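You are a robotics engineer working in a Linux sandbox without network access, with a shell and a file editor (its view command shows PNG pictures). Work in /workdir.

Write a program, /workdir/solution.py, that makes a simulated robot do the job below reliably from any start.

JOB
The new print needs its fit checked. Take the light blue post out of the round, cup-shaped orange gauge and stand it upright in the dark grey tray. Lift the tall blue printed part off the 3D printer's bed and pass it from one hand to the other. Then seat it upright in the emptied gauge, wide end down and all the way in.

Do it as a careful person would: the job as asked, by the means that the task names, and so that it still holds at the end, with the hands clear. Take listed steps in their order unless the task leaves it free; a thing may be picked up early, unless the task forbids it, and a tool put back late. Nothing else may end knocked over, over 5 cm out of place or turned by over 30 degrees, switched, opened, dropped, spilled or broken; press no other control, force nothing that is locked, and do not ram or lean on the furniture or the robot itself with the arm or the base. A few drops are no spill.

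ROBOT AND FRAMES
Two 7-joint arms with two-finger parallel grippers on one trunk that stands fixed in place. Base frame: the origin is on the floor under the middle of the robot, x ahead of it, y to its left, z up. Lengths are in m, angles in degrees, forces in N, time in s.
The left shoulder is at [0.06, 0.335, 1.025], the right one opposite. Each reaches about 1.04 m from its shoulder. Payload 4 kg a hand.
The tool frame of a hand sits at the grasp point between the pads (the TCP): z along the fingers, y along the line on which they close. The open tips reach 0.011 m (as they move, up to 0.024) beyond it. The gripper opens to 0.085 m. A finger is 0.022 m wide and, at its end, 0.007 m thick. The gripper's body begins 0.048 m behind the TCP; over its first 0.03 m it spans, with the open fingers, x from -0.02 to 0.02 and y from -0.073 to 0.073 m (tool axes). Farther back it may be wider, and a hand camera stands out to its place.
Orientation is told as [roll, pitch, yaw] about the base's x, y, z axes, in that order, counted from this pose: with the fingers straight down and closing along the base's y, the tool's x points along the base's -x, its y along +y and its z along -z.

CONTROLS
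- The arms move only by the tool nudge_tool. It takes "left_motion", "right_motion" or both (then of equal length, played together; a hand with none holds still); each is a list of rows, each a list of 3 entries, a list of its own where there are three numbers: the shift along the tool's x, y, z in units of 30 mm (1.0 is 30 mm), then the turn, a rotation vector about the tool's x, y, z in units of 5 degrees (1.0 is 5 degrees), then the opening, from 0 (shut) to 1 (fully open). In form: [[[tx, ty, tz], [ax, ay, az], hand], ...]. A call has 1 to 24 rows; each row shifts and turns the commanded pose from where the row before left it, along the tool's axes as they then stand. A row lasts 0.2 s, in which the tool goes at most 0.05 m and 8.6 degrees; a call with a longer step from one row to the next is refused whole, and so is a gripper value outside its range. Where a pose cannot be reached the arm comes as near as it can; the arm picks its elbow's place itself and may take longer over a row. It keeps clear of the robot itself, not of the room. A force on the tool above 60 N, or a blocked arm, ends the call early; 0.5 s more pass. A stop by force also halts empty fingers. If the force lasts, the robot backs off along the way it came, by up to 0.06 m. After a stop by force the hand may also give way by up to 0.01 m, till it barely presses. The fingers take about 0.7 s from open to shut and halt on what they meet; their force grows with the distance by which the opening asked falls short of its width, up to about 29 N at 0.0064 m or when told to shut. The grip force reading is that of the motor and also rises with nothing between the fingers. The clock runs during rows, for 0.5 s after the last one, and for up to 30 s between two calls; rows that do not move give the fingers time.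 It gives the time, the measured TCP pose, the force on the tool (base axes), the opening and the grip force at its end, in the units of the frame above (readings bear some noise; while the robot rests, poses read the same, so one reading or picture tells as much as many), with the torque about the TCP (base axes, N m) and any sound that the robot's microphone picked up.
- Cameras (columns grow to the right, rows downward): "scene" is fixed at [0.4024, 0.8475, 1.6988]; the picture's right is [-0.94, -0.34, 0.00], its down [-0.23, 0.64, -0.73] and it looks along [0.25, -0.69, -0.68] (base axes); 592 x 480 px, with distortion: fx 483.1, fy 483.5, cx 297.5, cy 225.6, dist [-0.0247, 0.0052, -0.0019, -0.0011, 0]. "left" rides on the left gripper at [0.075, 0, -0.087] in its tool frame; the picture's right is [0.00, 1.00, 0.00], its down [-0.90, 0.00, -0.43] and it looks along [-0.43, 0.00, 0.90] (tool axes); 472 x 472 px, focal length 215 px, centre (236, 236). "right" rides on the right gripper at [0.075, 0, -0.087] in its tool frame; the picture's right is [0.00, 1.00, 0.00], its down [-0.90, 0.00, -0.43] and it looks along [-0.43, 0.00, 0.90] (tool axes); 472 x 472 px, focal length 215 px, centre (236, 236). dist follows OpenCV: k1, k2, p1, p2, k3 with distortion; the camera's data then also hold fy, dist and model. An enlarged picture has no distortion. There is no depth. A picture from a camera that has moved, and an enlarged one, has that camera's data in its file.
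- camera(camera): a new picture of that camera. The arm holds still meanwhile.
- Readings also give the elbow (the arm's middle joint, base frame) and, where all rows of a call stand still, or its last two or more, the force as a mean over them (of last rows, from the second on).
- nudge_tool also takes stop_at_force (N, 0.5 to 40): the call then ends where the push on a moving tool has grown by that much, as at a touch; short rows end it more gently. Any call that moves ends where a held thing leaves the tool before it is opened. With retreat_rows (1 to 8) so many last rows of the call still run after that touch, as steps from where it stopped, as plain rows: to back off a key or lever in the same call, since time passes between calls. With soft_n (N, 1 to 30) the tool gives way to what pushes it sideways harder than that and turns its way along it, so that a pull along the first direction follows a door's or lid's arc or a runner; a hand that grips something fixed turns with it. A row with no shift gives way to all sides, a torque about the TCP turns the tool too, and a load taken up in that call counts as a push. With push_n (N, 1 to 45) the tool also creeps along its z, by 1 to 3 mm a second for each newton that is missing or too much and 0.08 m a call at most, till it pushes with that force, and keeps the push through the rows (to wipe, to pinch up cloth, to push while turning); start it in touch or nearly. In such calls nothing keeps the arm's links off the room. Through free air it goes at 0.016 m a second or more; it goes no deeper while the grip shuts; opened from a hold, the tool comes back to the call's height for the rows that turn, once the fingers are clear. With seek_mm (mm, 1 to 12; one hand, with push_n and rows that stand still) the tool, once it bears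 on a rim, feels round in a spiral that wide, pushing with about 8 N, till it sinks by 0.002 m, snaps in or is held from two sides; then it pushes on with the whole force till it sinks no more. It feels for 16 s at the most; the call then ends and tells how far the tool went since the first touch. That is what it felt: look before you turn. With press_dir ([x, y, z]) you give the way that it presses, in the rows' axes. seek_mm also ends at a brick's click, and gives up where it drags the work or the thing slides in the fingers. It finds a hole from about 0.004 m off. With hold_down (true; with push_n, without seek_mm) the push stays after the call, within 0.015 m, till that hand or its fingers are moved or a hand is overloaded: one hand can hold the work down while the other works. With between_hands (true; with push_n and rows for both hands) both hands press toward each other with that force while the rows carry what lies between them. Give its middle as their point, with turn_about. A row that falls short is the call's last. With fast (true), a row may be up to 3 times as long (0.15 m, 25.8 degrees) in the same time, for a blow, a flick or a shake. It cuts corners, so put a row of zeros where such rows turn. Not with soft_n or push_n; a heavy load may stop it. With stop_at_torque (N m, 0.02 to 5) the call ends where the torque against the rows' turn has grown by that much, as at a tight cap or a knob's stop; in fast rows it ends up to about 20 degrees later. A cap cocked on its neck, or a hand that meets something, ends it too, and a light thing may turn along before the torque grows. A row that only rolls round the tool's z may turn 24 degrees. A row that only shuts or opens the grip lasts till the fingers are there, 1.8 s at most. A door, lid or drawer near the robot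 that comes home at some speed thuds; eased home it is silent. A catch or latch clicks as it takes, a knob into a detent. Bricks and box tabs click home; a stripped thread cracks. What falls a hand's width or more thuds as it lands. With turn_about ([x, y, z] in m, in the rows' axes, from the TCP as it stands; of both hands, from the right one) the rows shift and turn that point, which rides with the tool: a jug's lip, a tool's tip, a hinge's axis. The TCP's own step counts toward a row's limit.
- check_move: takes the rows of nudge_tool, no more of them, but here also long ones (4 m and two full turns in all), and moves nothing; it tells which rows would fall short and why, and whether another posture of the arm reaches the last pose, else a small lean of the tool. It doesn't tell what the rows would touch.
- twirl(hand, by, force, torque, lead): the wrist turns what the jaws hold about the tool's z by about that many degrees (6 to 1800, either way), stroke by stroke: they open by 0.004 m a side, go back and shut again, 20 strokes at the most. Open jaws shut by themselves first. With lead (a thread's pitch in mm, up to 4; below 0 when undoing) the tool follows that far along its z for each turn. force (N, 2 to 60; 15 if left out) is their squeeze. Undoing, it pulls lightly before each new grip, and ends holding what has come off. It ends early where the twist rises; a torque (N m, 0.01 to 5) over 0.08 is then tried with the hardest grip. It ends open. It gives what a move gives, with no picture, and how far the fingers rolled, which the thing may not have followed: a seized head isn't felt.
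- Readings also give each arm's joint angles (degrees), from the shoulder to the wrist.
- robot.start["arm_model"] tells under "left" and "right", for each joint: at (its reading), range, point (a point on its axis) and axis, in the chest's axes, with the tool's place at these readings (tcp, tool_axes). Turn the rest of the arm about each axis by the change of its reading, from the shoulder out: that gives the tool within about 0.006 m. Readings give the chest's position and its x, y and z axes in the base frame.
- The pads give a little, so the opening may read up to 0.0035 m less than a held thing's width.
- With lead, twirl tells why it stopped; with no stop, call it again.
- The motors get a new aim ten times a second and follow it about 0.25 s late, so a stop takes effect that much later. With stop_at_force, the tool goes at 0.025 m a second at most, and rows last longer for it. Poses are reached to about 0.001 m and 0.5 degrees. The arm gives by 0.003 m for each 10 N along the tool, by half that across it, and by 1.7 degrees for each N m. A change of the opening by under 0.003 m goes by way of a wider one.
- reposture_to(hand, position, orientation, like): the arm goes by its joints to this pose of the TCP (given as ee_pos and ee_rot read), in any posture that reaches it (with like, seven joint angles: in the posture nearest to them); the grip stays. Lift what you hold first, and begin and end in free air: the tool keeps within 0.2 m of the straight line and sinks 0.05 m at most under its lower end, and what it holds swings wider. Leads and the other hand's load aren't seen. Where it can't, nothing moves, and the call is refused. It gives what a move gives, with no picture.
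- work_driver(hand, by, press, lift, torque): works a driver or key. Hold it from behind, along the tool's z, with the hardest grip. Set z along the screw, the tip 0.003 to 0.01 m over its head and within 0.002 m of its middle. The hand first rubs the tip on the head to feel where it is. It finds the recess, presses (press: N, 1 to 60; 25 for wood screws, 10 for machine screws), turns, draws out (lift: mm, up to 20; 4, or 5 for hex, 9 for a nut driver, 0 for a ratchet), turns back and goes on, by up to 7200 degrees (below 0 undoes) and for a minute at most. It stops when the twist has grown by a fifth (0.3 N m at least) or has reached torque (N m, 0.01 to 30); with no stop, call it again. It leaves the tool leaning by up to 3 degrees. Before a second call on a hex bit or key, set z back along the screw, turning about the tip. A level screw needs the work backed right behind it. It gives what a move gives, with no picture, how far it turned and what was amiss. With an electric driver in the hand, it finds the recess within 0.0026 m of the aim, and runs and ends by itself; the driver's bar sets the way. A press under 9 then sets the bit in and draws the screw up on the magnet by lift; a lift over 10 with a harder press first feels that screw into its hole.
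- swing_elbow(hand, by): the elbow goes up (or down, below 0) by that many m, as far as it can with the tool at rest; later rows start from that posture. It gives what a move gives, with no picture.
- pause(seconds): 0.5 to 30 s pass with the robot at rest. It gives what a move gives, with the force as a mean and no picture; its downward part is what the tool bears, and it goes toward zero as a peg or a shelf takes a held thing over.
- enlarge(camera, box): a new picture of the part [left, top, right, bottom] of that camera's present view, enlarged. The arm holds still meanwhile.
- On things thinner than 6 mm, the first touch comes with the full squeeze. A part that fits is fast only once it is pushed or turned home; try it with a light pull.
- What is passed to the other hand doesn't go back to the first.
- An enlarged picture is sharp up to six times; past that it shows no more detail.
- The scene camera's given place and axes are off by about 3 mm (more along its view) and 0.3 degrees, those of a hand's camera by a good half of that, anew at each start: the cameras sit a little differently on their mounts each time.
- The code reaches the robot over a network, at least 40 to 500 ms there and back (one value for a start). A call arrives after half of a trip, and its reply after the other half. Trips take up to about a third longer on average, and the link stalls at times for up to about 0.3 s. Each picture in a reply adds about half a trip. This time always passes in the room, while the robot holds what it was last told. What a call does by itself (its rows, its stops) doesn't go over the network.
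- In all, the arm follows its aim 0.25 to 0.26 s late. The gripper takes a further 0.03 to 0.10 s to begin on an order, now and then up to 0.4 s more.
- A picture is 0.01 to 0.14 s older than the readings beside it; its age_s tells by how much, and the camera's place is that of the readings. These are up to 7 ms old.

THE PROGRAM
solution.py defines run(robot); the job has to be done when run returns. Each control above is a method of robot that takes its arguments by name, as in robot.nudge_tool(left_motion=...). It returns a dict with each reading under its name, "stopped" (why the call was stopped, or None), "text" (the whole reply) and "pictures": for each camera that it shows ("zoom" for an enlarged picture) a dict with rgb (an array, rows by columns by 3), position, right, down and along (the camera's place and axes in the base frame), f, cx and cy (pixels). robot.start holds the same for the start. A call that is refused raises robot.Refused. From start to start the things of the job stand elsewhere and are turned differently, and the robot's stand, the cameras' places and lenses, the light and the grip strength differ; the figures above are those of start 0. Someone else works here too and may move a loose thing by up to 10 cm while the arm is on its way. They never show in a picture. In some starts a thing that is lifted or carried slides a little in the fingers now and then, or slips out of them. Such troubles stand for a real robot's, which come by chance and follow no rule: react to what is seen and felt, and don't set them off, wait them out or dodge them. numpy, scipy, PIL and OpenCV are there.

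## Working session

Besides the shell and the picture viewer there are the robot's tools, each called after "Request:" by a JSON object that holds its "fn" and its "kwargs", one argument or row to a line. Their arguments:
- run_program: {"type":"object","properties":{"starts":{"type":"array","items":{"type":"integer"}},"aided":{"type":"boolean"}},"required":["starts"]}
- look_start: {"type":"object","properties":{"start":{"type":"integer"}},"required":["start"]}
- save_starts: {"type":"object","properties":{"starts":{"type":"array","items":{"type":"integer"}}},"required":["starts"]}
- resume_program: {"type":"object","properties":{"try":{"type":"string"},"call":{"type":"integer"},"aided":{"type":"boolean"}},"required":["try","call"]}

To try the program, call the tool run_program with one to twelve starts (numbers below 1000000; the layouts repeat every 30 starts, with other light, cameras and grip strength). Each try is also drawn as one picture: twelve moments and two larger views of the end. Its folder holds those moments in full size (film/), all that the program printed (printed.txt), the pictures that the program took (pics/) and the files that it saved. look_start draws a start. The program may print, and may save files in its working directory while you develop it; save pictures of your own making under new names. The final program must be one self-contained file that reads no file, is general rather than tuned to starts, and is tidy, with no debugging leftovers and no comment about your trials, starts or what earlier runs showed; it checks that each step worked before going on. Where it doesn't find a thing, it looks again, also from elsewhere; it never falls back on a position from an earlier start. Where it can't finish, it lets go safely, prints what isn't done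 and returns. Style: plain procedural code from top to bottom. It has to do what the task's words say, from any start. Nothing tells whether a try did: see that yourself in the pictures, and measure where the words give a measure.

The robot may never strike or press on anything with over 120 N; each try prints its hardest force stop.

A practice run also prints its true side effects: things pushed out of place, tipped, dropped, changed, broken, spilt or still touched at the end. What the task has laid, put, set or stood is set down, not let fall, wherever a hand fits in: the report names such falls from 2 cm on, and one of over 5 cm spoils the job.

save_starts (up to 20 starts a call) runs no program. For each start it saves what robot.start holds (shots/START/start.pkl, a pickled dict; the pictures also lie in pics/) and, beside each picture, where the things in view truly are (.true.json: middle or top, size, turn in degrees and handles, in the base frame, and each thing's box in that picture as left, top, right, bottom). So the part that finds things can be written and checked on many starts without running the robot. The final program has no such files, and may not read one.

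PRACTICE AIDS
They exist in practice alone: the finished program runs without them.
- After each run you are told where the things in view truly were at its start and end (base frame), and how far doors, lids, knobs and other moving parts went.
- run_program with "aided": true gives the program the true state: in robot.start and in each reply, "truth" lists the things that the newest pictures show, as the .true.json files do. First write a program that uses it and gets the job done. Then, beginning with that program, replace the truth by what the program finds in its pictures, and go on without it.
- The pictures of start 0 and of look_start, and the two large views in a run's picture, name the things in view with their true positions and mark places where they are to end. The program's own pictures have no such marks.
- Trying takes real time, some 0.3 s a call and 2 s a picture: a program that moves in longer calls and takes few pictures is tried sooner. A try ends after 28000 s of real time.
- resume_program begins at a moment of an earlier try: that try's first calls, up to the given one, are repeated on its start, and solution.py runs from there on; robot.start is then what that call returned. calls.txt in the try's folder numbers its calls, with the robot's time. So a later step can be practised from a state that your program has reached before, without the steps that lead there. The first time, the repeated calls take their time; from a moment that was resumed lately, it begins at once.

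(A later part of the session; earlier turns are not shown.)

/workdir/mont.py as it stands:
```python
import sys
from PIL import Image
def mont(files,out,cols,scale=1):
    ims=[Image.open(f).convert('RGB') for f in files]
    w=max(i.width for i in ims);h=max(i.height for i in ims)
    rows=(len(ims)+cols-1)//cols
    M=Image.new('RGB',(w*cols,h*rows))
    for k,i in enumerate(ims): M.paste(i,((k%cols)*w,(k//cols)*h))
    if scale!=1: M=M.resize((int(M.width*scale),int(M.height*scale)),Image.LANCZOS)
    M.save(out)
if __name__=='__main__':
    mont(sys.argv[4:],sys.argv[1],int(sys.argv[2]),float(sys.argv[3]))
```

Request:
{"fn": "run_program", "kwargs": {
  "starts": [0],
  "aided": true
}}

```text
start 0: the program ran to its end; ended at 4 s after 7 calls; force stops 0; side effects: none; picture: runs/003_start0/film.png
truly, at the start (base frame, m): light blue printed post middle [0.594, 0.24, 0.975], turned 45.0 degrees; finished parts tray middle [0.79, 0.439, 0.914], turned -8.0 degrees; blue printed part middle [0.917, 0.021, 1.058], turned 45.0 degrees; orange flange gauge middle [0.594, 0.24, 0.915], turned 45.0 degrees; laptop middle [0.598, -0.26, 0.91], turned 45.0 degrees; rubber stamp middle [0.3, -0.378, 0.939], turned 45.0 degrees; near touch panel middle [0.294, 0.579, 0.919], turned 49.0 degrees
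truly, at the end (base frame, m): light blue printed post middle [0.594, 0.24, 0.975], turned 45.0 degrees; finished parts tray middle [0.79, 0.439, 0.914], turned -8.0 degrees; blue printed part middle [0.917, 0.021, 1.058], turned 45.0 degrees; orange flange gauge middle [0.594, 0.24, 0.915], turned 45.0 degrees; laptop middle [0.598, -0.26, 0.91], turned 45.0 degrees; rubber stamp middle [0.3, -0.378, 0.939], turned 45.0 degrees; near touch panel middle [0.294, 0.579, 0.919], turned 49.0 degrees
: [1.3, 3.5, -12.8, 76.9, 0.8, 99.7, 166.1]
left_elbow: [0.0846, 0.336, 1.4465]
right_ee_pos: [0.3698, -0.0671, 1.2189]
right_ee_rot: [0.0, 0.0, 0.0]
right_contact_force: [-0.6, -0.7, -0.6]
right_mean force: [-0.32, -0.21, -0.1]
right_torque: [0.0, -0.02, -0.01]
right_opening: 0.0851
right_grasp_force: 0.1
right_joint angles: [38.8, 14.8, -2.1, 57.3, 0.6, 107.9, 139.4]
right_elbow: [0.1457, -0.2671, 1.4365]
left joints allow a turn about the tool's z of: [10.0, -340.0]
chest position: [-0.0001, -0.0001, 1.0248]
chest axes: [[1.0, 0.0, 0.0], [0.0, 1.0, 0.0], [0.0, 0.0, 1.0]]
dict_keys(['stopped', 'text', 't', 'left_ee_pos', 'left_ee_rot', 'left_contact_force', 'left_mean force', 'left_torque', 'left_opening', 'left_grasp_force', 'left_joint angles', 'left_elbow', 'right_ee_pos', 'right_ee_rot', 'right_contact_force', 'right_mean force', 'right_torque', 'right_opening', 'right_grasp_force', 'right_joint angles', 'right_elbow', "left joints allow a turn about the tool's z of", 'chest position', 'chest axes', 'truth', 'pictures']) dict_keys([])
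{'stopped': None, 'text': 'left hand would fall short: row 1 (row 1: joint 6 at its end (1 is at the shoulder); short by 0.81 m and 0.0 degrees; no clear posture reaches the last pose from here)', 'left hand would fall short': 'row 1 (row 1: joint 6 at its end (1 is at the shoulder); short by 0.81 m and 0.0 degrees; no clear posture reaches the last pose from here)', 'truth': [{'name': 'light blue printed post', 'centre': [0.594, 0.24, 0.975], 'size': [0.063, 0.063, 0.138], 'yaw': 45.0, 'tilt': 0, 'foot_top_z': [0.906, 1.044]}, {'name': 'finished parts tray', 'centre': [0.79, 0.439, 0.914], 'size': [0.2, 0.13, 0.028], 'yaw': -8.0, 'tilt': 0, 'foot_top_z': [0.9, 0.928]}, {'name': 'blue printed part', 'centre': [0.917, 0.021, 1.058], 'size': [0.063, 0.063, 0.138], 'yaw': 45.0, 'tilt': 0, 'foot_top_z': [0.989, 1.127]}, {'name': 'orange flange gauge', 'centre': [0.594, 0.24, 0.915], 'size': [0.084, 0.084, 0.03], 'yaw': 45.0, 'tilt': 0, 'foot_top_z': [0.9, 0.93]}, {'name': 'laptop', 'centre': [0.598, -0.26, 0.91], 'size': [0.372, 0.273, 0.02], 'yaw': 45.0, 'tilt': 0, 'foot_top_z': [0.9, 0.92]}, {'name': 'rubber stamp', 'centre': [0.3, -0.378, 0.939], 'size': [0.062, 0.032, 0.078], 'yaw': 45.0, 'tilt': 0, 'foot_top_z': [0.9, 0.978], 'handles': [[0.3, -0.378, 0.961]]}, {'name': 'near touch panel', 'centre': [0.294, 0.579, 0.919], 'size': [0.27, 0.2, 0.039], 'yaw': 49.0, 'tilt': 0, 'foot_top_z': [0.9, 0.939]}], 'pictures': {}}
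```

```bash
cd /workdir; ls -R runs; cat runs/003_start0/printed.txt | head -120; cat runs/003_start0/calls.txt; python3 mont.py v/a.png 3 1 runs/003_start0/pics/*zoom*.png
```

```text
runs:
003_start0

runs/003_start0:
calls.txt
film
film.png
pics
printed.txt
solution.py

runs/003_start0/film:
00_0s.png
01_0s.png
02_0s.png
03_0s.png
04_0s.png
05_0s.png
06_4s.png
07_4s.png
08_4s.png
09_4s.png
10_4s.png
11_4s.png

runs/003_start0/pics:
000_left.json
000_left.png
000_right.json
000_right.png
000_scene.json
000_scene.png
001_zoom.json
001_zoom.png
002_zoom.json
002_zoom.png
003_zoom.json
003_zoom.png
004_zoom.json
004_zoom.png
005_zoom.json
005_zoom.png
[{'name': 'light blue printed post', 'centre': [0.594, 0.24, 0.975], 'size': [0.063, 0.063, 0.138], 'yaw': 45.0, 'tilt': 0, 'foot_top_z': [0.906, 1.044]}, {'name': 'finished parts tray', 'centre': [0.79, 0.439, 0.914], 'size': [0.2, 0.13, 0.028], 'yaw': -8.0, 'tilt': 0, 'foot_top_z': [0.9, 0.928]}, {'name': 'blue printed part', 'centre': [0.917, 0.021, 1.058], 'size': [0.063, 0.063, 0.138], 'yaw': 45.0, 'tilt': 0, 'foot_top_z': [0.989, 1.127]}, {'name': 'orange flange gauge', 'centre': [0.594, 0.24, 0.915], 'size': [0.084, 0.084, 0.03], 'yaw': 45.0, 'tilt': 0, 'foot_top_z': [0.9, 0.93]}, {'name': 'laptop', 'centre': [0.598, -0.26, 0.91], 'size': [0.372, 0.273, 0.02], 'yaw': 45.0, 'tilt': 0, 'foot_top_z': [0.9, 0.92]}, {'name': 'rubber stamp', 'centre': [0.3, -0.378, 0.939], 'size': [0.062, 0.032, 0.078], 'yaw': 45.0, 'tilt': 0, 'foot_top_z': [0.9, 0.978], 'handles': [[0.3, -0.378, 0.961]]}, {'name': 'near touch panel', 'centre': [0.294, 0.579, 0.919], 'size': [0.27, 0.2, 0.039], 'yaw': 49.0, 'tilt': 0, 'foot_top_z': [0.9, 0.939]}]
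4.82 times; it has an f, cx and cy of its own
{'position': array([0.4024, 0.8475, 1.6988]), 'right': array([-0.9395, -0.3425,  0.    ]), 'down': array([-0.234 ,  0.6418, -0.7303]), 'along': array([ 0.2501, -0.6861, -0.6832]), 'f': 2330.2, 'cx': 708.7, 'cy': 620.1, 'age_s': 0.07, 'rgb': (483, 592, 3)}
4.82 times; it has an f, cx and cy of its own
{'position': array([0.4024, 0.8475, 1.6988]), 'right': array([-0.9395, -0.3425,  0.    ]), 'down': array([-0.234 ,  0.6418, -0.7303]), 'along': array([ 0.2501, -0.6861, -0.6832]), 'f': 2328.2, 'cx': 230.5, 'cy': 17.1, 'age_s': 0.081, 'rgb': (483, 592, 3)}
1.85 times; it has an f, cx and cy of its own
{'position': array([0.4024, 0.8475, 1.6988]), 'right': array([-0.9395, -0.3425,  0.    ]), 'down': array([-0.234 ,  0.6418, -0.7303]), 'along': array([ 0.2501, -0.6861, -0.6832]), 'f': 892.7, 'cx': 454.7, 'cy': 386.8, 'age_s': 0.062, 'rgb': (483, 592, 3)}
3.41 times; it has an f, cx and cy of its own
{'position': array([0.4024, 0.8475, 1.6988]), 'right': array([-0.9395, -0.3425,  0.    ]), 'down': array([-0.234 ,  0.6418, -0.7303]), 'along': array([ 0.2501, -0.6861, -0.6832]), 'f': 1646.8, 'cx': 705.5, 'cy': -158.3, 'age_s': 0.082, 'rgb': (483, 592, 3)}
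{'position': array([0.3088, 0.2535, 1.2763]), 'right': array([-7.e-04,  1.e+00, -5.e-04]), 'down': array([9.030e-01, 9.000e-04, 4.297e-01]), 'along': array([ 4.297e-01, -2.000e-04, -9.030e-01]), 'f': 1016.9, 'cx': 264.3, 'cy': -89.7, 'age_s': 0.083, 'rgb': (472, 472, 3)}
t: 3.5
left_ee_pos: [0.3833, 0.2539, 1.1886]
left_ee_rot: [0.0, 0.0, 0.0]
left_contact_force: [0.2, -0.9, 0.6]
left_mean force: [-0.22, -0.07, -0.15]
left_torque: [0.02, 0.0, 0.03]
left_opening: 0.0852
left_grasp_force: 0.1
left_joint angles: [1.3, 3.5, -12.8, 76.9, 0.8, 99.7, 166.1]
left_elbow: [0.0846, 0.336, 1.4465]
right_ee_pos: [0.3698, -0.0671, 1.2189]
right_ee_rot: [0.0, 0.0, 0.0]
right_contact_force: [-0.6, -0.7, -0.6]
right_mean force: [-0.32, -0.21, -0.1]
right_torque: [0.0, -0.02, -0.01]
right_opening: 0.0851
right_grasp_force: 0.1
right_joint angles: [38.8, 14.8, -2.1, 57.3, 0.6, 107.9, 139.4]
right_elbow: [0.1457, -0.2671, 1.4365]
left joints allow a turn about the tool's z of: [10.0, -340.0]
chest position: [-0.0001, -0.0001, 1.0248]
chest axes: [[1.0, 0.0, 0.0], [0.0, 1.0, 0.0], [0.0, 0.0, 1.0]]
dict_keys(['stopped', 'text', 't', 'left_ee_pos', 'left_ee_rot', 'left_contact_force', 'left_mean force', 'left_torque', 'left_opening', 'left_grasp_force', 'left_joint angles', 'left_elbow', 'right_ee_pos', 'right_ee_rot', 'right_contact_force', 'right_mean force', 'right_torque', 'right_opening', 'right_grasp_force', 'right_joint angles', 'right_elbow', "left joints allow a turn about the tool's z of", 'chest position', 'chest axes', 'truth', 'pictures']) dict_keys([])
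{'stopped': None, 'text': 'left hand would fall short: row 1 (row 1: joint 6 at its end (1 is at the shoulder); short by 0.81 m and 0.0 degrees; no clear posture reaches the last pose from here)', 'left hand would fall short': 'row 1 (row 1: joint 6 at its end (1 is at the shoulder); short by 0.81 m and 0.0 degrees; no clear posture reaches the last pose from here)', 'truth': [{'name': 'light blue printed post', 'centre': [0.594, 0.24, 0.975], 'size': [0.063, 0.063, 0.138], 'yaw': 45.0, 'tilt': 0, 'foot_top_z': [0.906, 1.044]}, {'name': 'finished parts tray', 'centre': [0.79, 0.439, 0.914], 'size': [0.2, 0.13, 0.028], 'yaw': -8.0, 'tilt': 0, 'foot_top_z': [0.9, 0.928]}, {'name': 'blue printed part', 'centre': [0.917, 0.021, 1.058], 'size': [0.063, 0.063, 0.138], 'yaw': 45.0, 'tilt': 0, 'foot_top_z': [0.989, 1.127]}, {'name': 'orange flange gauge', 'centre': [0.594, 0.24, 0.915], 'size': [0.084, 0.084, 0.03], 'yaw': 45.0, 'tilt': 0, 'foot_top_z': [0.9, 0.93]}, {'name': 'laptop', 'centre': [0.598, -0.26, 0.91], 'size': [0.372, 0.273, 0.02], 'yaw': 45.0, 'tilt': 0, 'foot_top_z': [0.9, 0.92]}, {'name': 'rubber stamp', 'centre': [0.3, -0.378, 0.939], 'size': [0.062, 0.032, 0.078], 'yaw': 45.0, 'tilt': 0, 'foot_top_z': [0.9, 0.978], 'handles': [[0.3, -0.378, 0.961]]}, {'name': 'near touch panel', 'centre': [0.294, 0.579, 0.919], 'size': [0.27, 0.2, 0.039], 'yaw': 49.0, 'tilt': 0, 'foot_top_z': [0.9, 0.939]}], 'pictures': {}}
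1 0.2 s enlarge
2 0.7 s enlarge
3 1.2 s enlarge
4 1.7 s enlarge
5 2.3 s enlarge
6 3.5 s nudge_tool
7 3.8 s check_move
```

View /workdir/v/a.png

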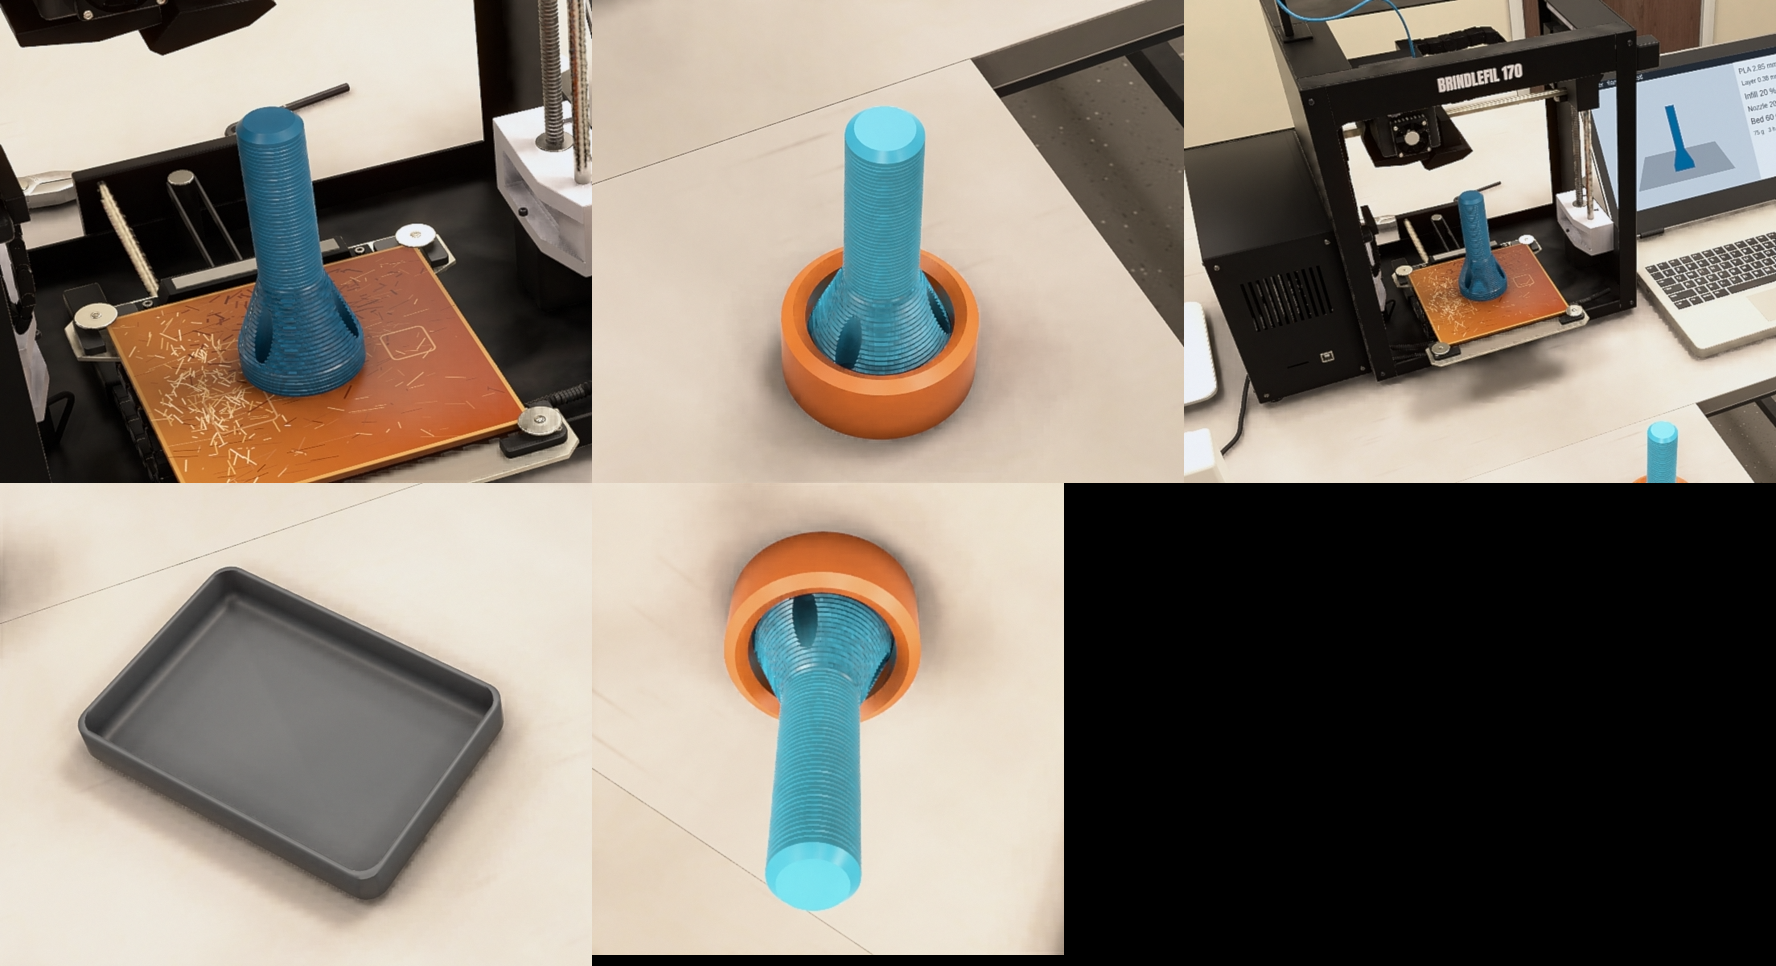

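```bash
cd /workdir; cat > ov.py <<'E'
import json,pickle,numpy as np,cv2
def proj(c,P):
    d=np.atleast_2d(P)-np.array(c['position'])
    z=d@np.array(c['along']);x=d@np.array(c['right'])/z;y=d@np.array(c['down'])/z
    if 'dist' in c:
        k1,k2,p1,p2,k3=c['dist'];r2=x*x+y*y;k=1+k1*r2+k2*r2*r2+k3*r2**3
        x,y=x*k+2*p1*x*y+p2*(r2+2*x*x),y*k+p1*(r2+2*y*y)+2*p2*x*y
    return np.c_[c['cx']+c['f']*x,c['cy']+c.get('fy',c['f'])*y]
def ray(c,u,v):
    d=np.array(c['along'])+np.array(c['right'])*(u-c['cx'])/c['f']+np.array(c['down'])*(v-c['cy'])/c.get('fy',c['f'])
    return d/np.linalg.norm(d)
def load(s):
    d=pickle.load(open(f'shots/{s}/start.pkl','rb'))
    T={x['name']:x for x in json.load(open(f'shots/{s}/pics/000_scene.true.json'))['things']}
    return d,T
if __name__=='__main__':
    tiles=[]
    for s in [3,7,24,4]:
        d,T=load(s);c=d['pictures']['scene']
        p=np.array(T['blue printed part']['centre']);p[2]=0
        U=np.array([.7071,.7071,0]);W=np.array([.7071,-.7071,0]);Z=np.array([0,0,1.])
        im=cv2.resize(c['rgb'],None,fx=3,fy=3,interpolation=cv2.INTER_CUBIC)
        im=(255*(im/255.)**0.6).astype(np.uint8)
        def line(a,b,col):
            q=(proj(c,[p+a[0]*U+a[1]*W+a[2]*Z,p+b[0]*U+b[1]*W+b[2]*Z])+.5)*3
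            cv2.line(im,tuple(q[0].astype(int)),tuple(q[1].astype(int)),col,1,cv2.LINE_AA)
        w=0.0
        for u in [-.2,-.15,-.1,0,.1,.15,.2]: line((u,w,.9),(u,w,1.35),(0,255,0))
        for z in [.9,1.0,1.1,1.2,1.25,1.3,1.35]: line((-.2,w,z),(.2,w,z),(255,255,0))
        cu,cv=(proj(c,p+1.1*Z)[0]*3).astype(int)
        x0=max(0,cu-400);y0=max(0,cv-420)
        tiles.append(cv2.copyMakeBorder(im,0,900,0,900,0)[y0:y0+760,x0:x0+800])
    cv2.imwrite('v/a.png',np.vstack([np.hstack(tiles[:2]),np.hstack(tiles[2:])])[:,:,::-1])
E
python3 ov.py
```

```text
(no output)
```

View /workdir/v/a.png

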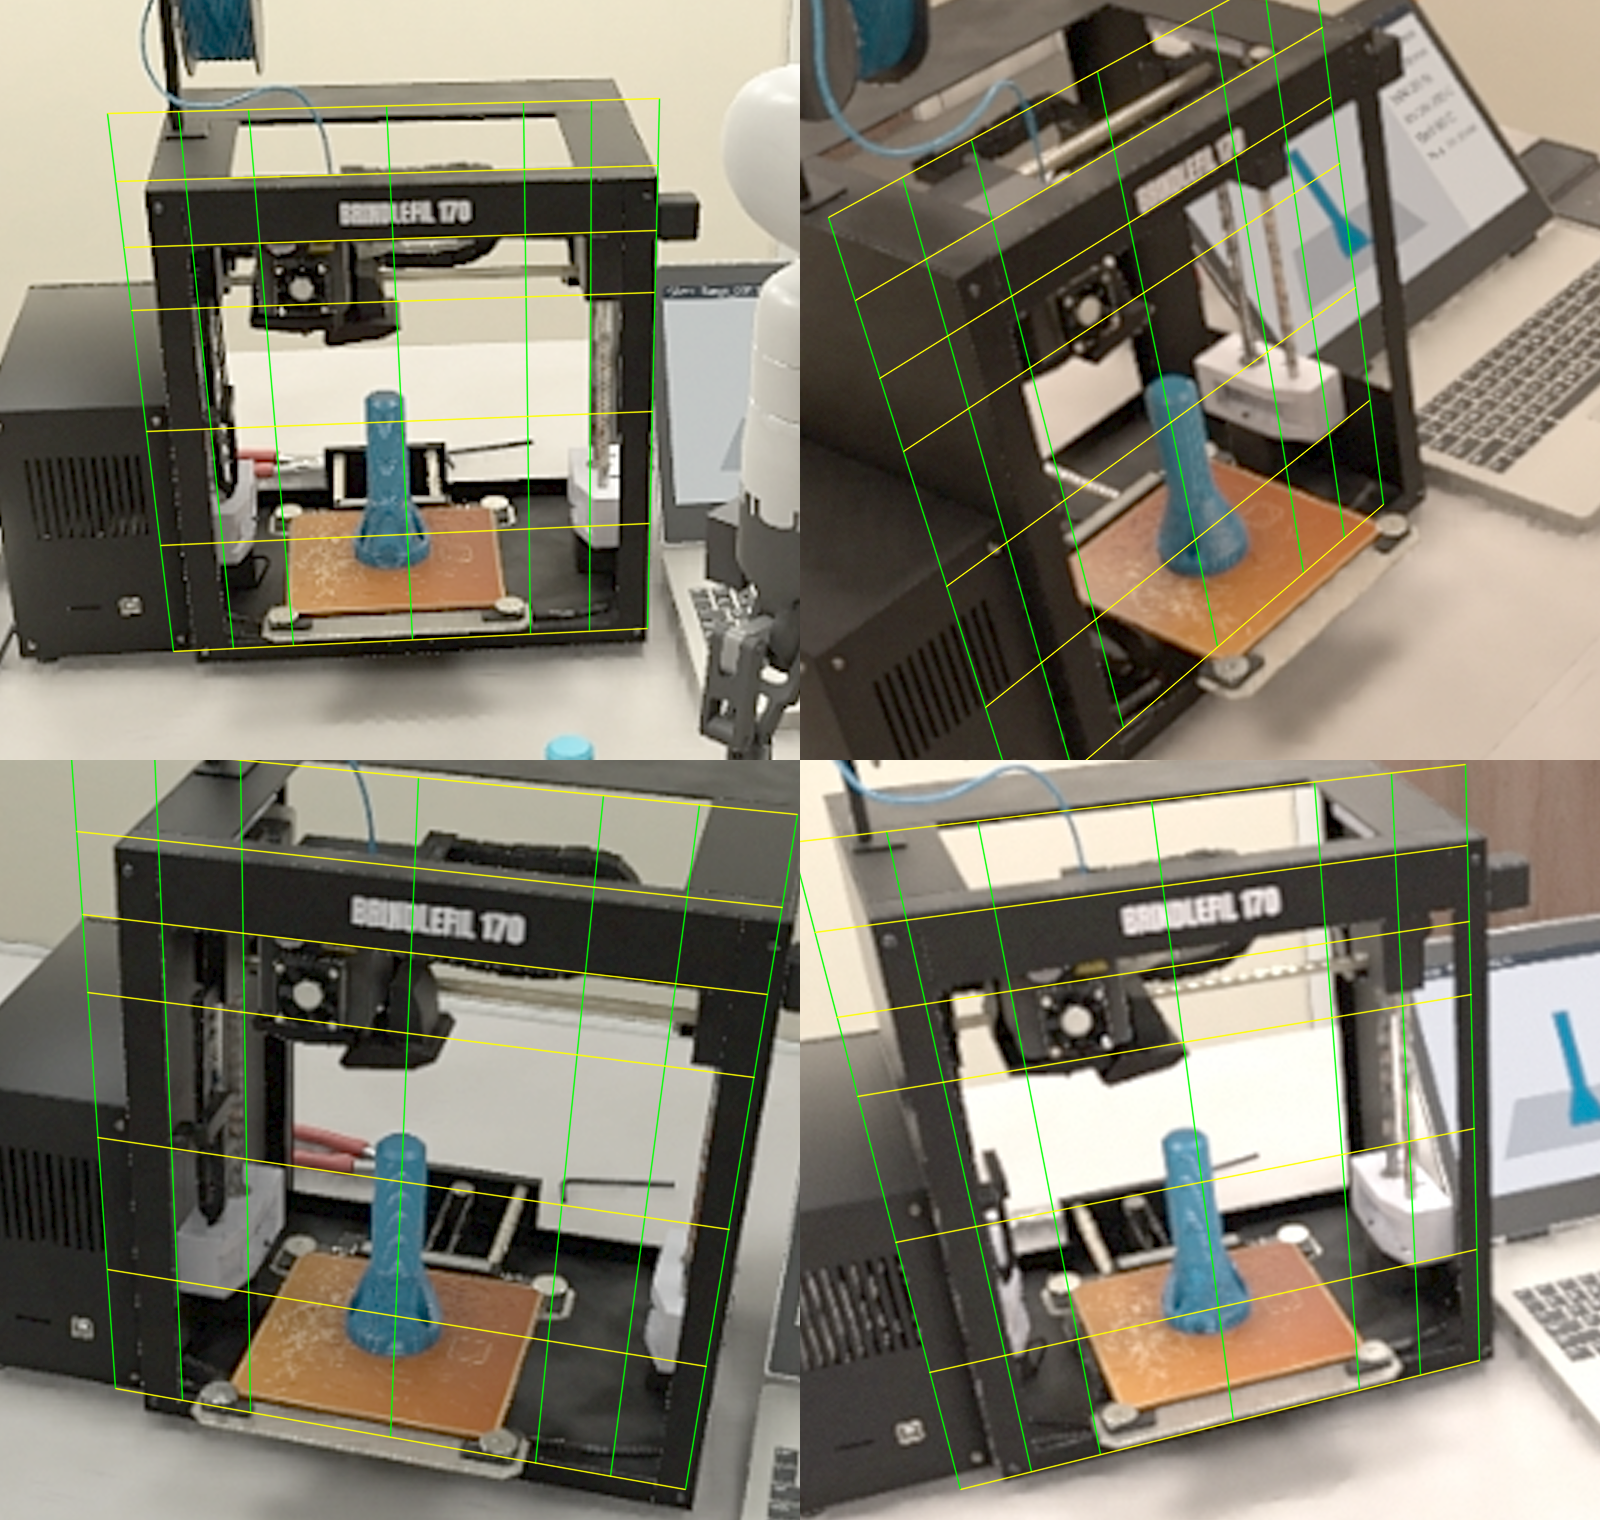

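```bash
cd /workdir; cat > prof.py <<'E'
import json,numpy as np,cv2
from ov import *
from scipy.optimize import least_squares
tiles=[]
def ring(c,p,r,z):
    a=np.linspace(0,2*np.pi,100)
    return proj(c,np.c_[p[0]+r*np.cos(a),p[1]+r*np.sin(a),0*a+z])
for f,p,z0,sh in [('001',(.917,.021),.989,None),('002',(.594,.24),.906,None),('005',(.594,.24),.906,None)]:
    c=json.load(open(f'runs/003_start0/pics/{f}_zoom.json'));im=cv2.imread(f'runs/003_start0/pics/{f}_zoom.png')
    hsv=cv2.cvtColor(im,cv2.COLOR_BGR2HSV)
    m=((hsv[...,0]>85)&(hsv[...,0]<112)&(hsv[...,1]>70)).astype(np.uint8)
    cs,_=cv2.findContours(m,cv2.RETR_EXTERNAL,cv2.CHAIN_APPROX_NONE);cs=max(cs,key=len)[:,0].astype(float)
    top=cs[cs[:,1].argmin()] if f!='005' else cs[cs[:,1].argmax()]
    # align by image shift: top extreme and centre column
    R=ring(c,p,.012,z0+.138);R2=ring(c,p,.0155,z0+.134);RR=np.r_[R,R2]
    if f!='005': 
        t=RR[RR[:,1].argmin()]; dv=top[1]-t[1]; du=cs[cs[:,1]<top[1]+12,0].mean()-RR[RR[:,1]<t[1]+12,0].mean()
    else:
        t=RR[RR[:,1].argmax()]; dv=top[1]-t[1]; du=cs[cs[:,1]>top[1]-12,0].mean()-RR[RR[:,1]>t[1]-12,0].mean()
    print(du,dv,c['f'])
    c['cx']+=du;c['cy']+=dv
    im=cv2.resize(im,None,fx=2,fy=2,interpolation=cv2.INTER_CUBIC)
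    rings=[(.012,z0+.138),(.016,z0+.134),(.016,z0+.052),(.0315,z0+.010),(.0315,z0)]
    if f!='001': rings=rings[:3]+[(.042,.9),(.042,.928),(.0395,.93),(.0335,.926)]
    for r,z in rings:
        cv2.polylines(im,[((ring(c,p,r,z)+.5)*2*16).astype(np.int32)],True,(0,255,0),1,cv2.LINE_AA,4)
    tiles.append(cv2.copyMakeBorder(im,0,100,0,100,0)[:960,300:900] if f!='005' else cv2.copyMakeBorder(im,0,100,0,100,0)[:960,150:750])
cv2.imwrite('v/a.png',np.hstack(tiles))
E
python3 prof.py
```

```text
-10.06799364334529 0.6839164614992796 2330.2
-8.94504368809072 0.7108413863614658 2328.2
-3.0117120113633007 8.84686404182753 1016.9
```

View /workdir/v/a.png

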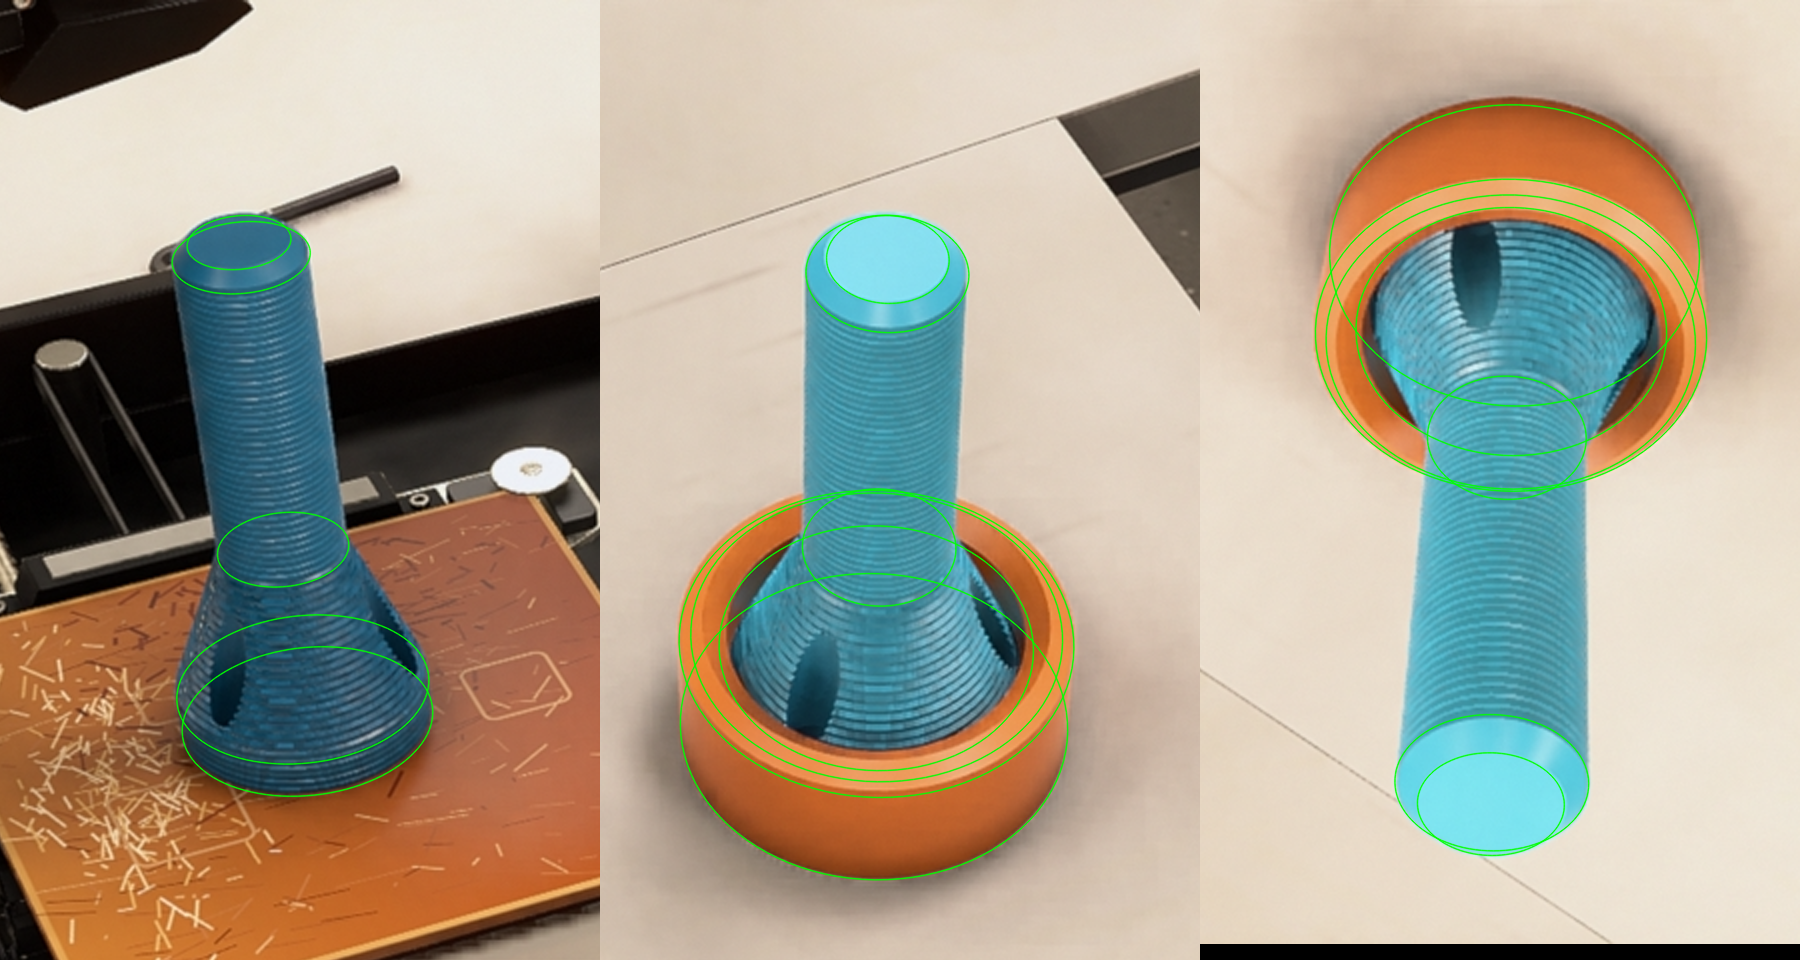

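```bash
cd /workdir; cat > topmap.py <<'E'
from ov import *
tiles=[]
for s in [0,5,8,15,20,7]:
    d,T=load(s);c=d['pictures']['scene']
    xs=np.arange(1.2,0.1,-.002);ys=np.arange(.8,-.4,-.002)
    X,Y=np.meshgrid(xs,ys,indexing='ij')
    q=proj(c,np.c_[X.ravel(),Y.ravel(),0*X.ravel()+.9]).astype(np.float32).reshape(*X.shape,2)
    im=cv2.remap(c['rgb'],q[...,0],q[...,1],cv2.INTER_LINEAR)
    for x in np.arange(.2,1.2,.2):
        r=int((1.2-x)/.002);im[r,::3]=(0,255,0);cv2.putText(im,f'{x:.1f}',(0,r),0,.4,(0,255,0))
    for y in np.arange(-.2,.8,.2):
        r=int((.8-y)/.002);im[::3,r]=(0,255,0);cv2.putText(im,f'{y:.1f}',(r,540),0,.4,(0,255,0))
    p=T['blue printed part']['centre'];cv2.circle(im,(int((.8-p[1])/.002),int((1.2-p[0])/.002)),8,(255,0,0),2)
    tiles.append(im)
cv2.imwrite('v/a.png',np.vstack([np.hstack(tiles[:3]),np.hstack(tiles[3:])])[:,:,::-1])
E
python3 topmap.py
```

```text
(no output)
```

View /workdir/v/a.png

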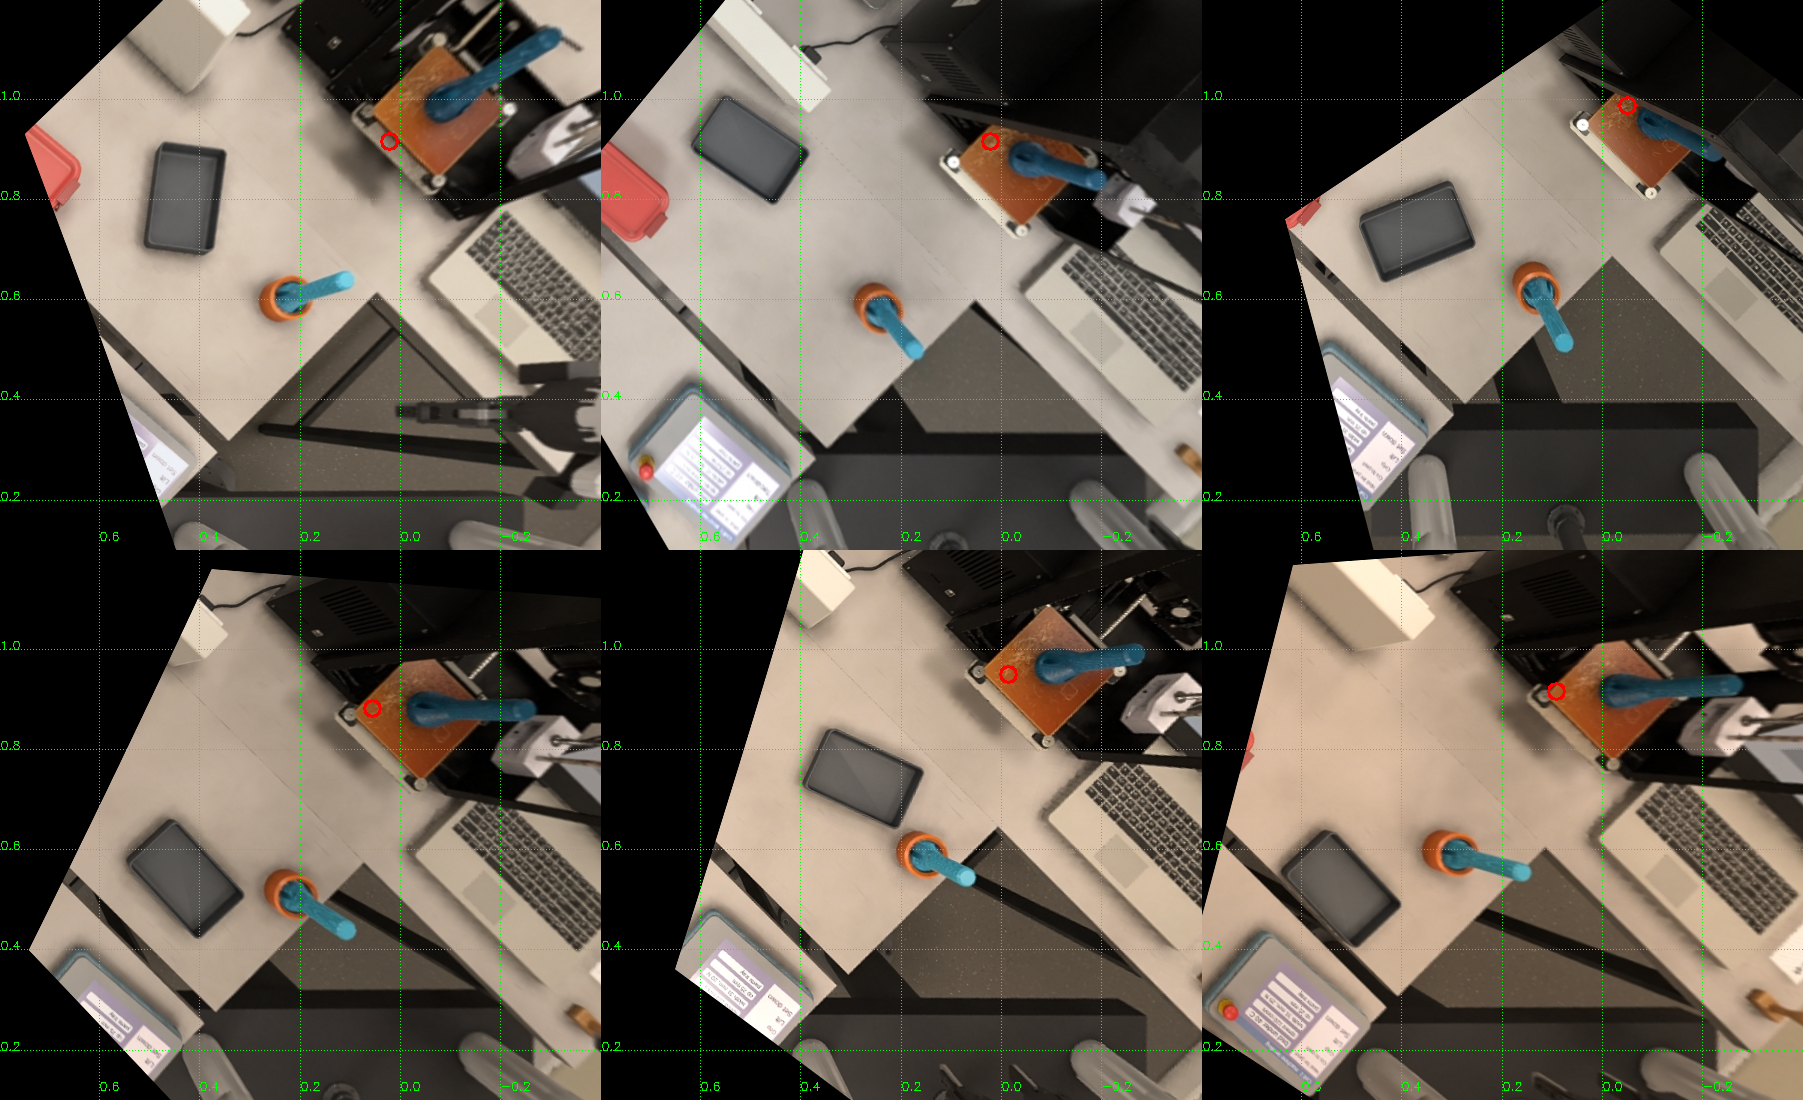

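```bash
cd /workdir; cat > solution.py <<'E'
import numpy as np, pickle
from scipy.spatial.transform import Rotation as Rot
UP=np.array([0,0,1.]); DOWN_POSE=np.diag([-1.,1,-1])
SH={'left':np.array([.06,.335,1.025]),'right':np.array([.06,-.335,1.025])}
now={}; grip={'left':1.,'right':1.}; log=[]
def note(r):
    now.update({k:v for k,v in r.items() if k!='pictures'}); return r
def pose(h):
    return np.array(now[h+'_ee_pos']), Rot.from_euler('xyz',now[h+'_ee_rot'],degrees=True).as_matrix()@DOWN_POSE
def aim(head,dip):
    h,d=np.radians([head,dip])
    z=np.array([np.cos(d)*np.cos(h),np.cos(d)*np.sin(h),-np.sin(d)]);x=np.array([np.sin(d)*np.cos(h),np.sin(d)*np.sin(h),np.cos(d)])
    return np.c_[x,np.cross(z,x),z]
def rows_to(h,way,step):
    p,R=pose(h);rows=[]
    for q,S in way:
        rv=Rot.from_matrix(R.T@S).as_rotvec()
        n=int(max(1,np.ceil(np.linalg.norm(q-p)/step),np.ceil(np.degrees(np.linalg.norm(rv))/8)))
        for i in range(n):
            rows.append([(R.T@(q-p)/n/.03).tolist(),(np.degrees(rv)/n/5).tolist(),grip[h]]);R=R@Rot.from_rotvec(rv/n).as_matrix()
        p=q
    return rows
def show(tag,h):
    print(f"{tag:14s} t={now['t']:.1f} {h} {now[h+'_ee_pos']} {now[h+'_ee_rot']} F{now[h+'_contact_force']} T{now[h+'_torque']} o={now[h+'_opening']} g={now[h+'_grasp_force']} q={now[h+'_joint angles']} stop={now['stopped']}")
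    x=[l for l in now['text'].split('\n') if not l.startswith(('left_','right_','chest','t:','left joints','right joints'))]
    if x: print('      TEXT',x)
    for t in now.get('truth',[]):
        if 'printed' in t['name']: print('         ',t['name'],t['centre'],t['tilt'],'rel',np.round(np.array(t['centre'])-now[h+'_ee_pos'],3))
def go(robot,h,way,step=.04,tag='',**kw):
    rows=rows_to(h,way,step)
    for i in range(0,len(rows),24):
        r=note(robot.nudge_tool(**{h+'_motion':rows[i:i+24]},**kw))
        if r['stopped']: break
    show(tag,h); print('      err',np.round(pose(h)[0]-way[-1][0],4))
    return r
def fingers(robot,h,v):
    grip[h]=v;note(robot.nudge_tool(**{h+'_motion':[[[0,0,0],[0,0,0],v]]*2}));show('fingers',h)
def snap(robot,tag,*cams):
    for c in cams:
        r=robot.camera(camera=c)
        log.append((tag,c,r['pictures'][c],r.get('truth'),dict(now)))
        now['truth']=r.get('truth')
def true(n):
    return np.array([t for t in now['truth'] if t['name']==n][0]['centre'])
def head(h,p): return np.degrees(np.arctan2(*(p-SH[h])[[1,0]]))
def run(robot):
    note(robot.start)
    POST,PART,TRAY,GAUGE='light blue printed post','blue printed part','finished parts tray','orange flange gauge'
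    foot=true(POST)-.069*UP
    L='left';Rr='right'
    p,R=pose(L)
    S=aim(head(L,foot),35);g=foot+.085*UP
    go(robot,L,[(p+.03*UP,aim(-100,80)),(g-.12*S[:,2]+.08*UP,aim(head(L,foot),55)),(g-.12*S[:,2],S)],tag='pre post')
    snap(robot,'prepost','left','scene')
    foot=true(POST)-.069*UP;g=foot+.085*UP
    go(robot,L,[(g-.12*S[:,2],S),(g,S)],.025,tag='at post')
    snap(robot,'atpost','left')
    fingers(robot,L,0)
    snap(robot,'gripped','left')
    go(robot,L,[(g+.05*UP,S)],.012,tag='lift post')
    snap(robot,'lifted','left','scene')
    t=true(TRAY);t[2]=.907;S=aim(head(L,t),35)
    go(robot,L,[(t+.135*UP,S)],.03,tag='over tray')
    snap(robot,'overtray','left','scene')
    t=true(TRAY);t[2]=.907
    go(robot,L,[(t+.135*UP,S)],.03,tag='over tray')
    go(robot,L,[(t+.075*UP,S)],.005,tag='down',stop_at_force=3)
    fingers(robot,L,1)
    p,R=pose(L)
    go(robot,L,[(p-.08*R[:,2],R),(p-.1*R[:,2]+.09*UP,R)],tag='back')
    snap(robot,'placed','left','scene')
    foot=true(PART)-.069*UP;S=aim(-30,15);g=foot+.069*UP
    go(robot,L,[(g-.17*S[:,2]+.05*UP,S),(g-.13*S[:,2],S)],tag='pre part')
    snap(robot,'prepart','left','scene')
    foot=true(PART)-.069*UP;g=foot+.069*UP
    go(robot,L,[(g-.13*S[:,2],S),(g,S)],.025,tag='at part')
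    fingers(robot,L,0)
    go(robot,L,[(g+.02*UP,S)],.005,tag='lift part')
    snap(robot,'partlifted','left','scene')
    H=g+.02*UP+.25*np.array([-.707,.707,0])
    S=aim(-55,15)
    go(robot,L,[(H,S)],.03,tag='handover')
    p,R=pose(Rr);S=aim(50,15);g=H+.05*UP
    go(robot,Rr,[(p+.03*UP,aim(-90,85)),(p+.03*UP,aim(0,70)),(g-.13*S[:,2]+.04*UP,aim(50,35)),(g-.13*S[:,2],S)],tag='pre take')
    snap(robot,'pretake','right','left','scene')
    g=true(PART)+.05*UP
    go(robot,Rr,[(g,S)],.02,tag='take')
    snap(robot,'attake','right','left','scene')
    fingers(robot,Rr,0);show('both',L)
    fingers(robot,L,1)
    p,R=pose(L)
    go(robot,L,[(p-.12*R[:,2],R),(p-.16*R[:,2]+.08*UP,R)],tag='left back')
    snap(robot,'taken','right','left','scene')
    c=true(GAUGE);c[2]=.906;S=aim(head(Rr,c),15)
    p,R=pose(Rr)
    go(robot,Rr,[(np.r_[c[:2],p[2]],S),(c+.16*UP,S)],.03,tag='over gauge')
    snap(robot,'overgauge','right','left','scene')
    d=true(GAUGE)-true(PART);d[2]=0
    p,R=pose(Rr)
    go(robot,Rr,[(p+d,S)],tag='align')
    go(robot,Rr,[(p+d-.06*UP,S)],.005,tag='down',stop_at_force=5)
    snap(robot,'in','scene')
    fingers(robot,Rr,1)
    p,R=pose(Rr)
    go(robot,Rr,[(p-.1*R[:,2],R),(p-.12*R[:,2]+.06*UP,R)],tag='back')
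    snap(robot,'end','right','scene')
    pickle.dump(log,open('log.pkl','wb'))
E
```

```text
(no output)
```

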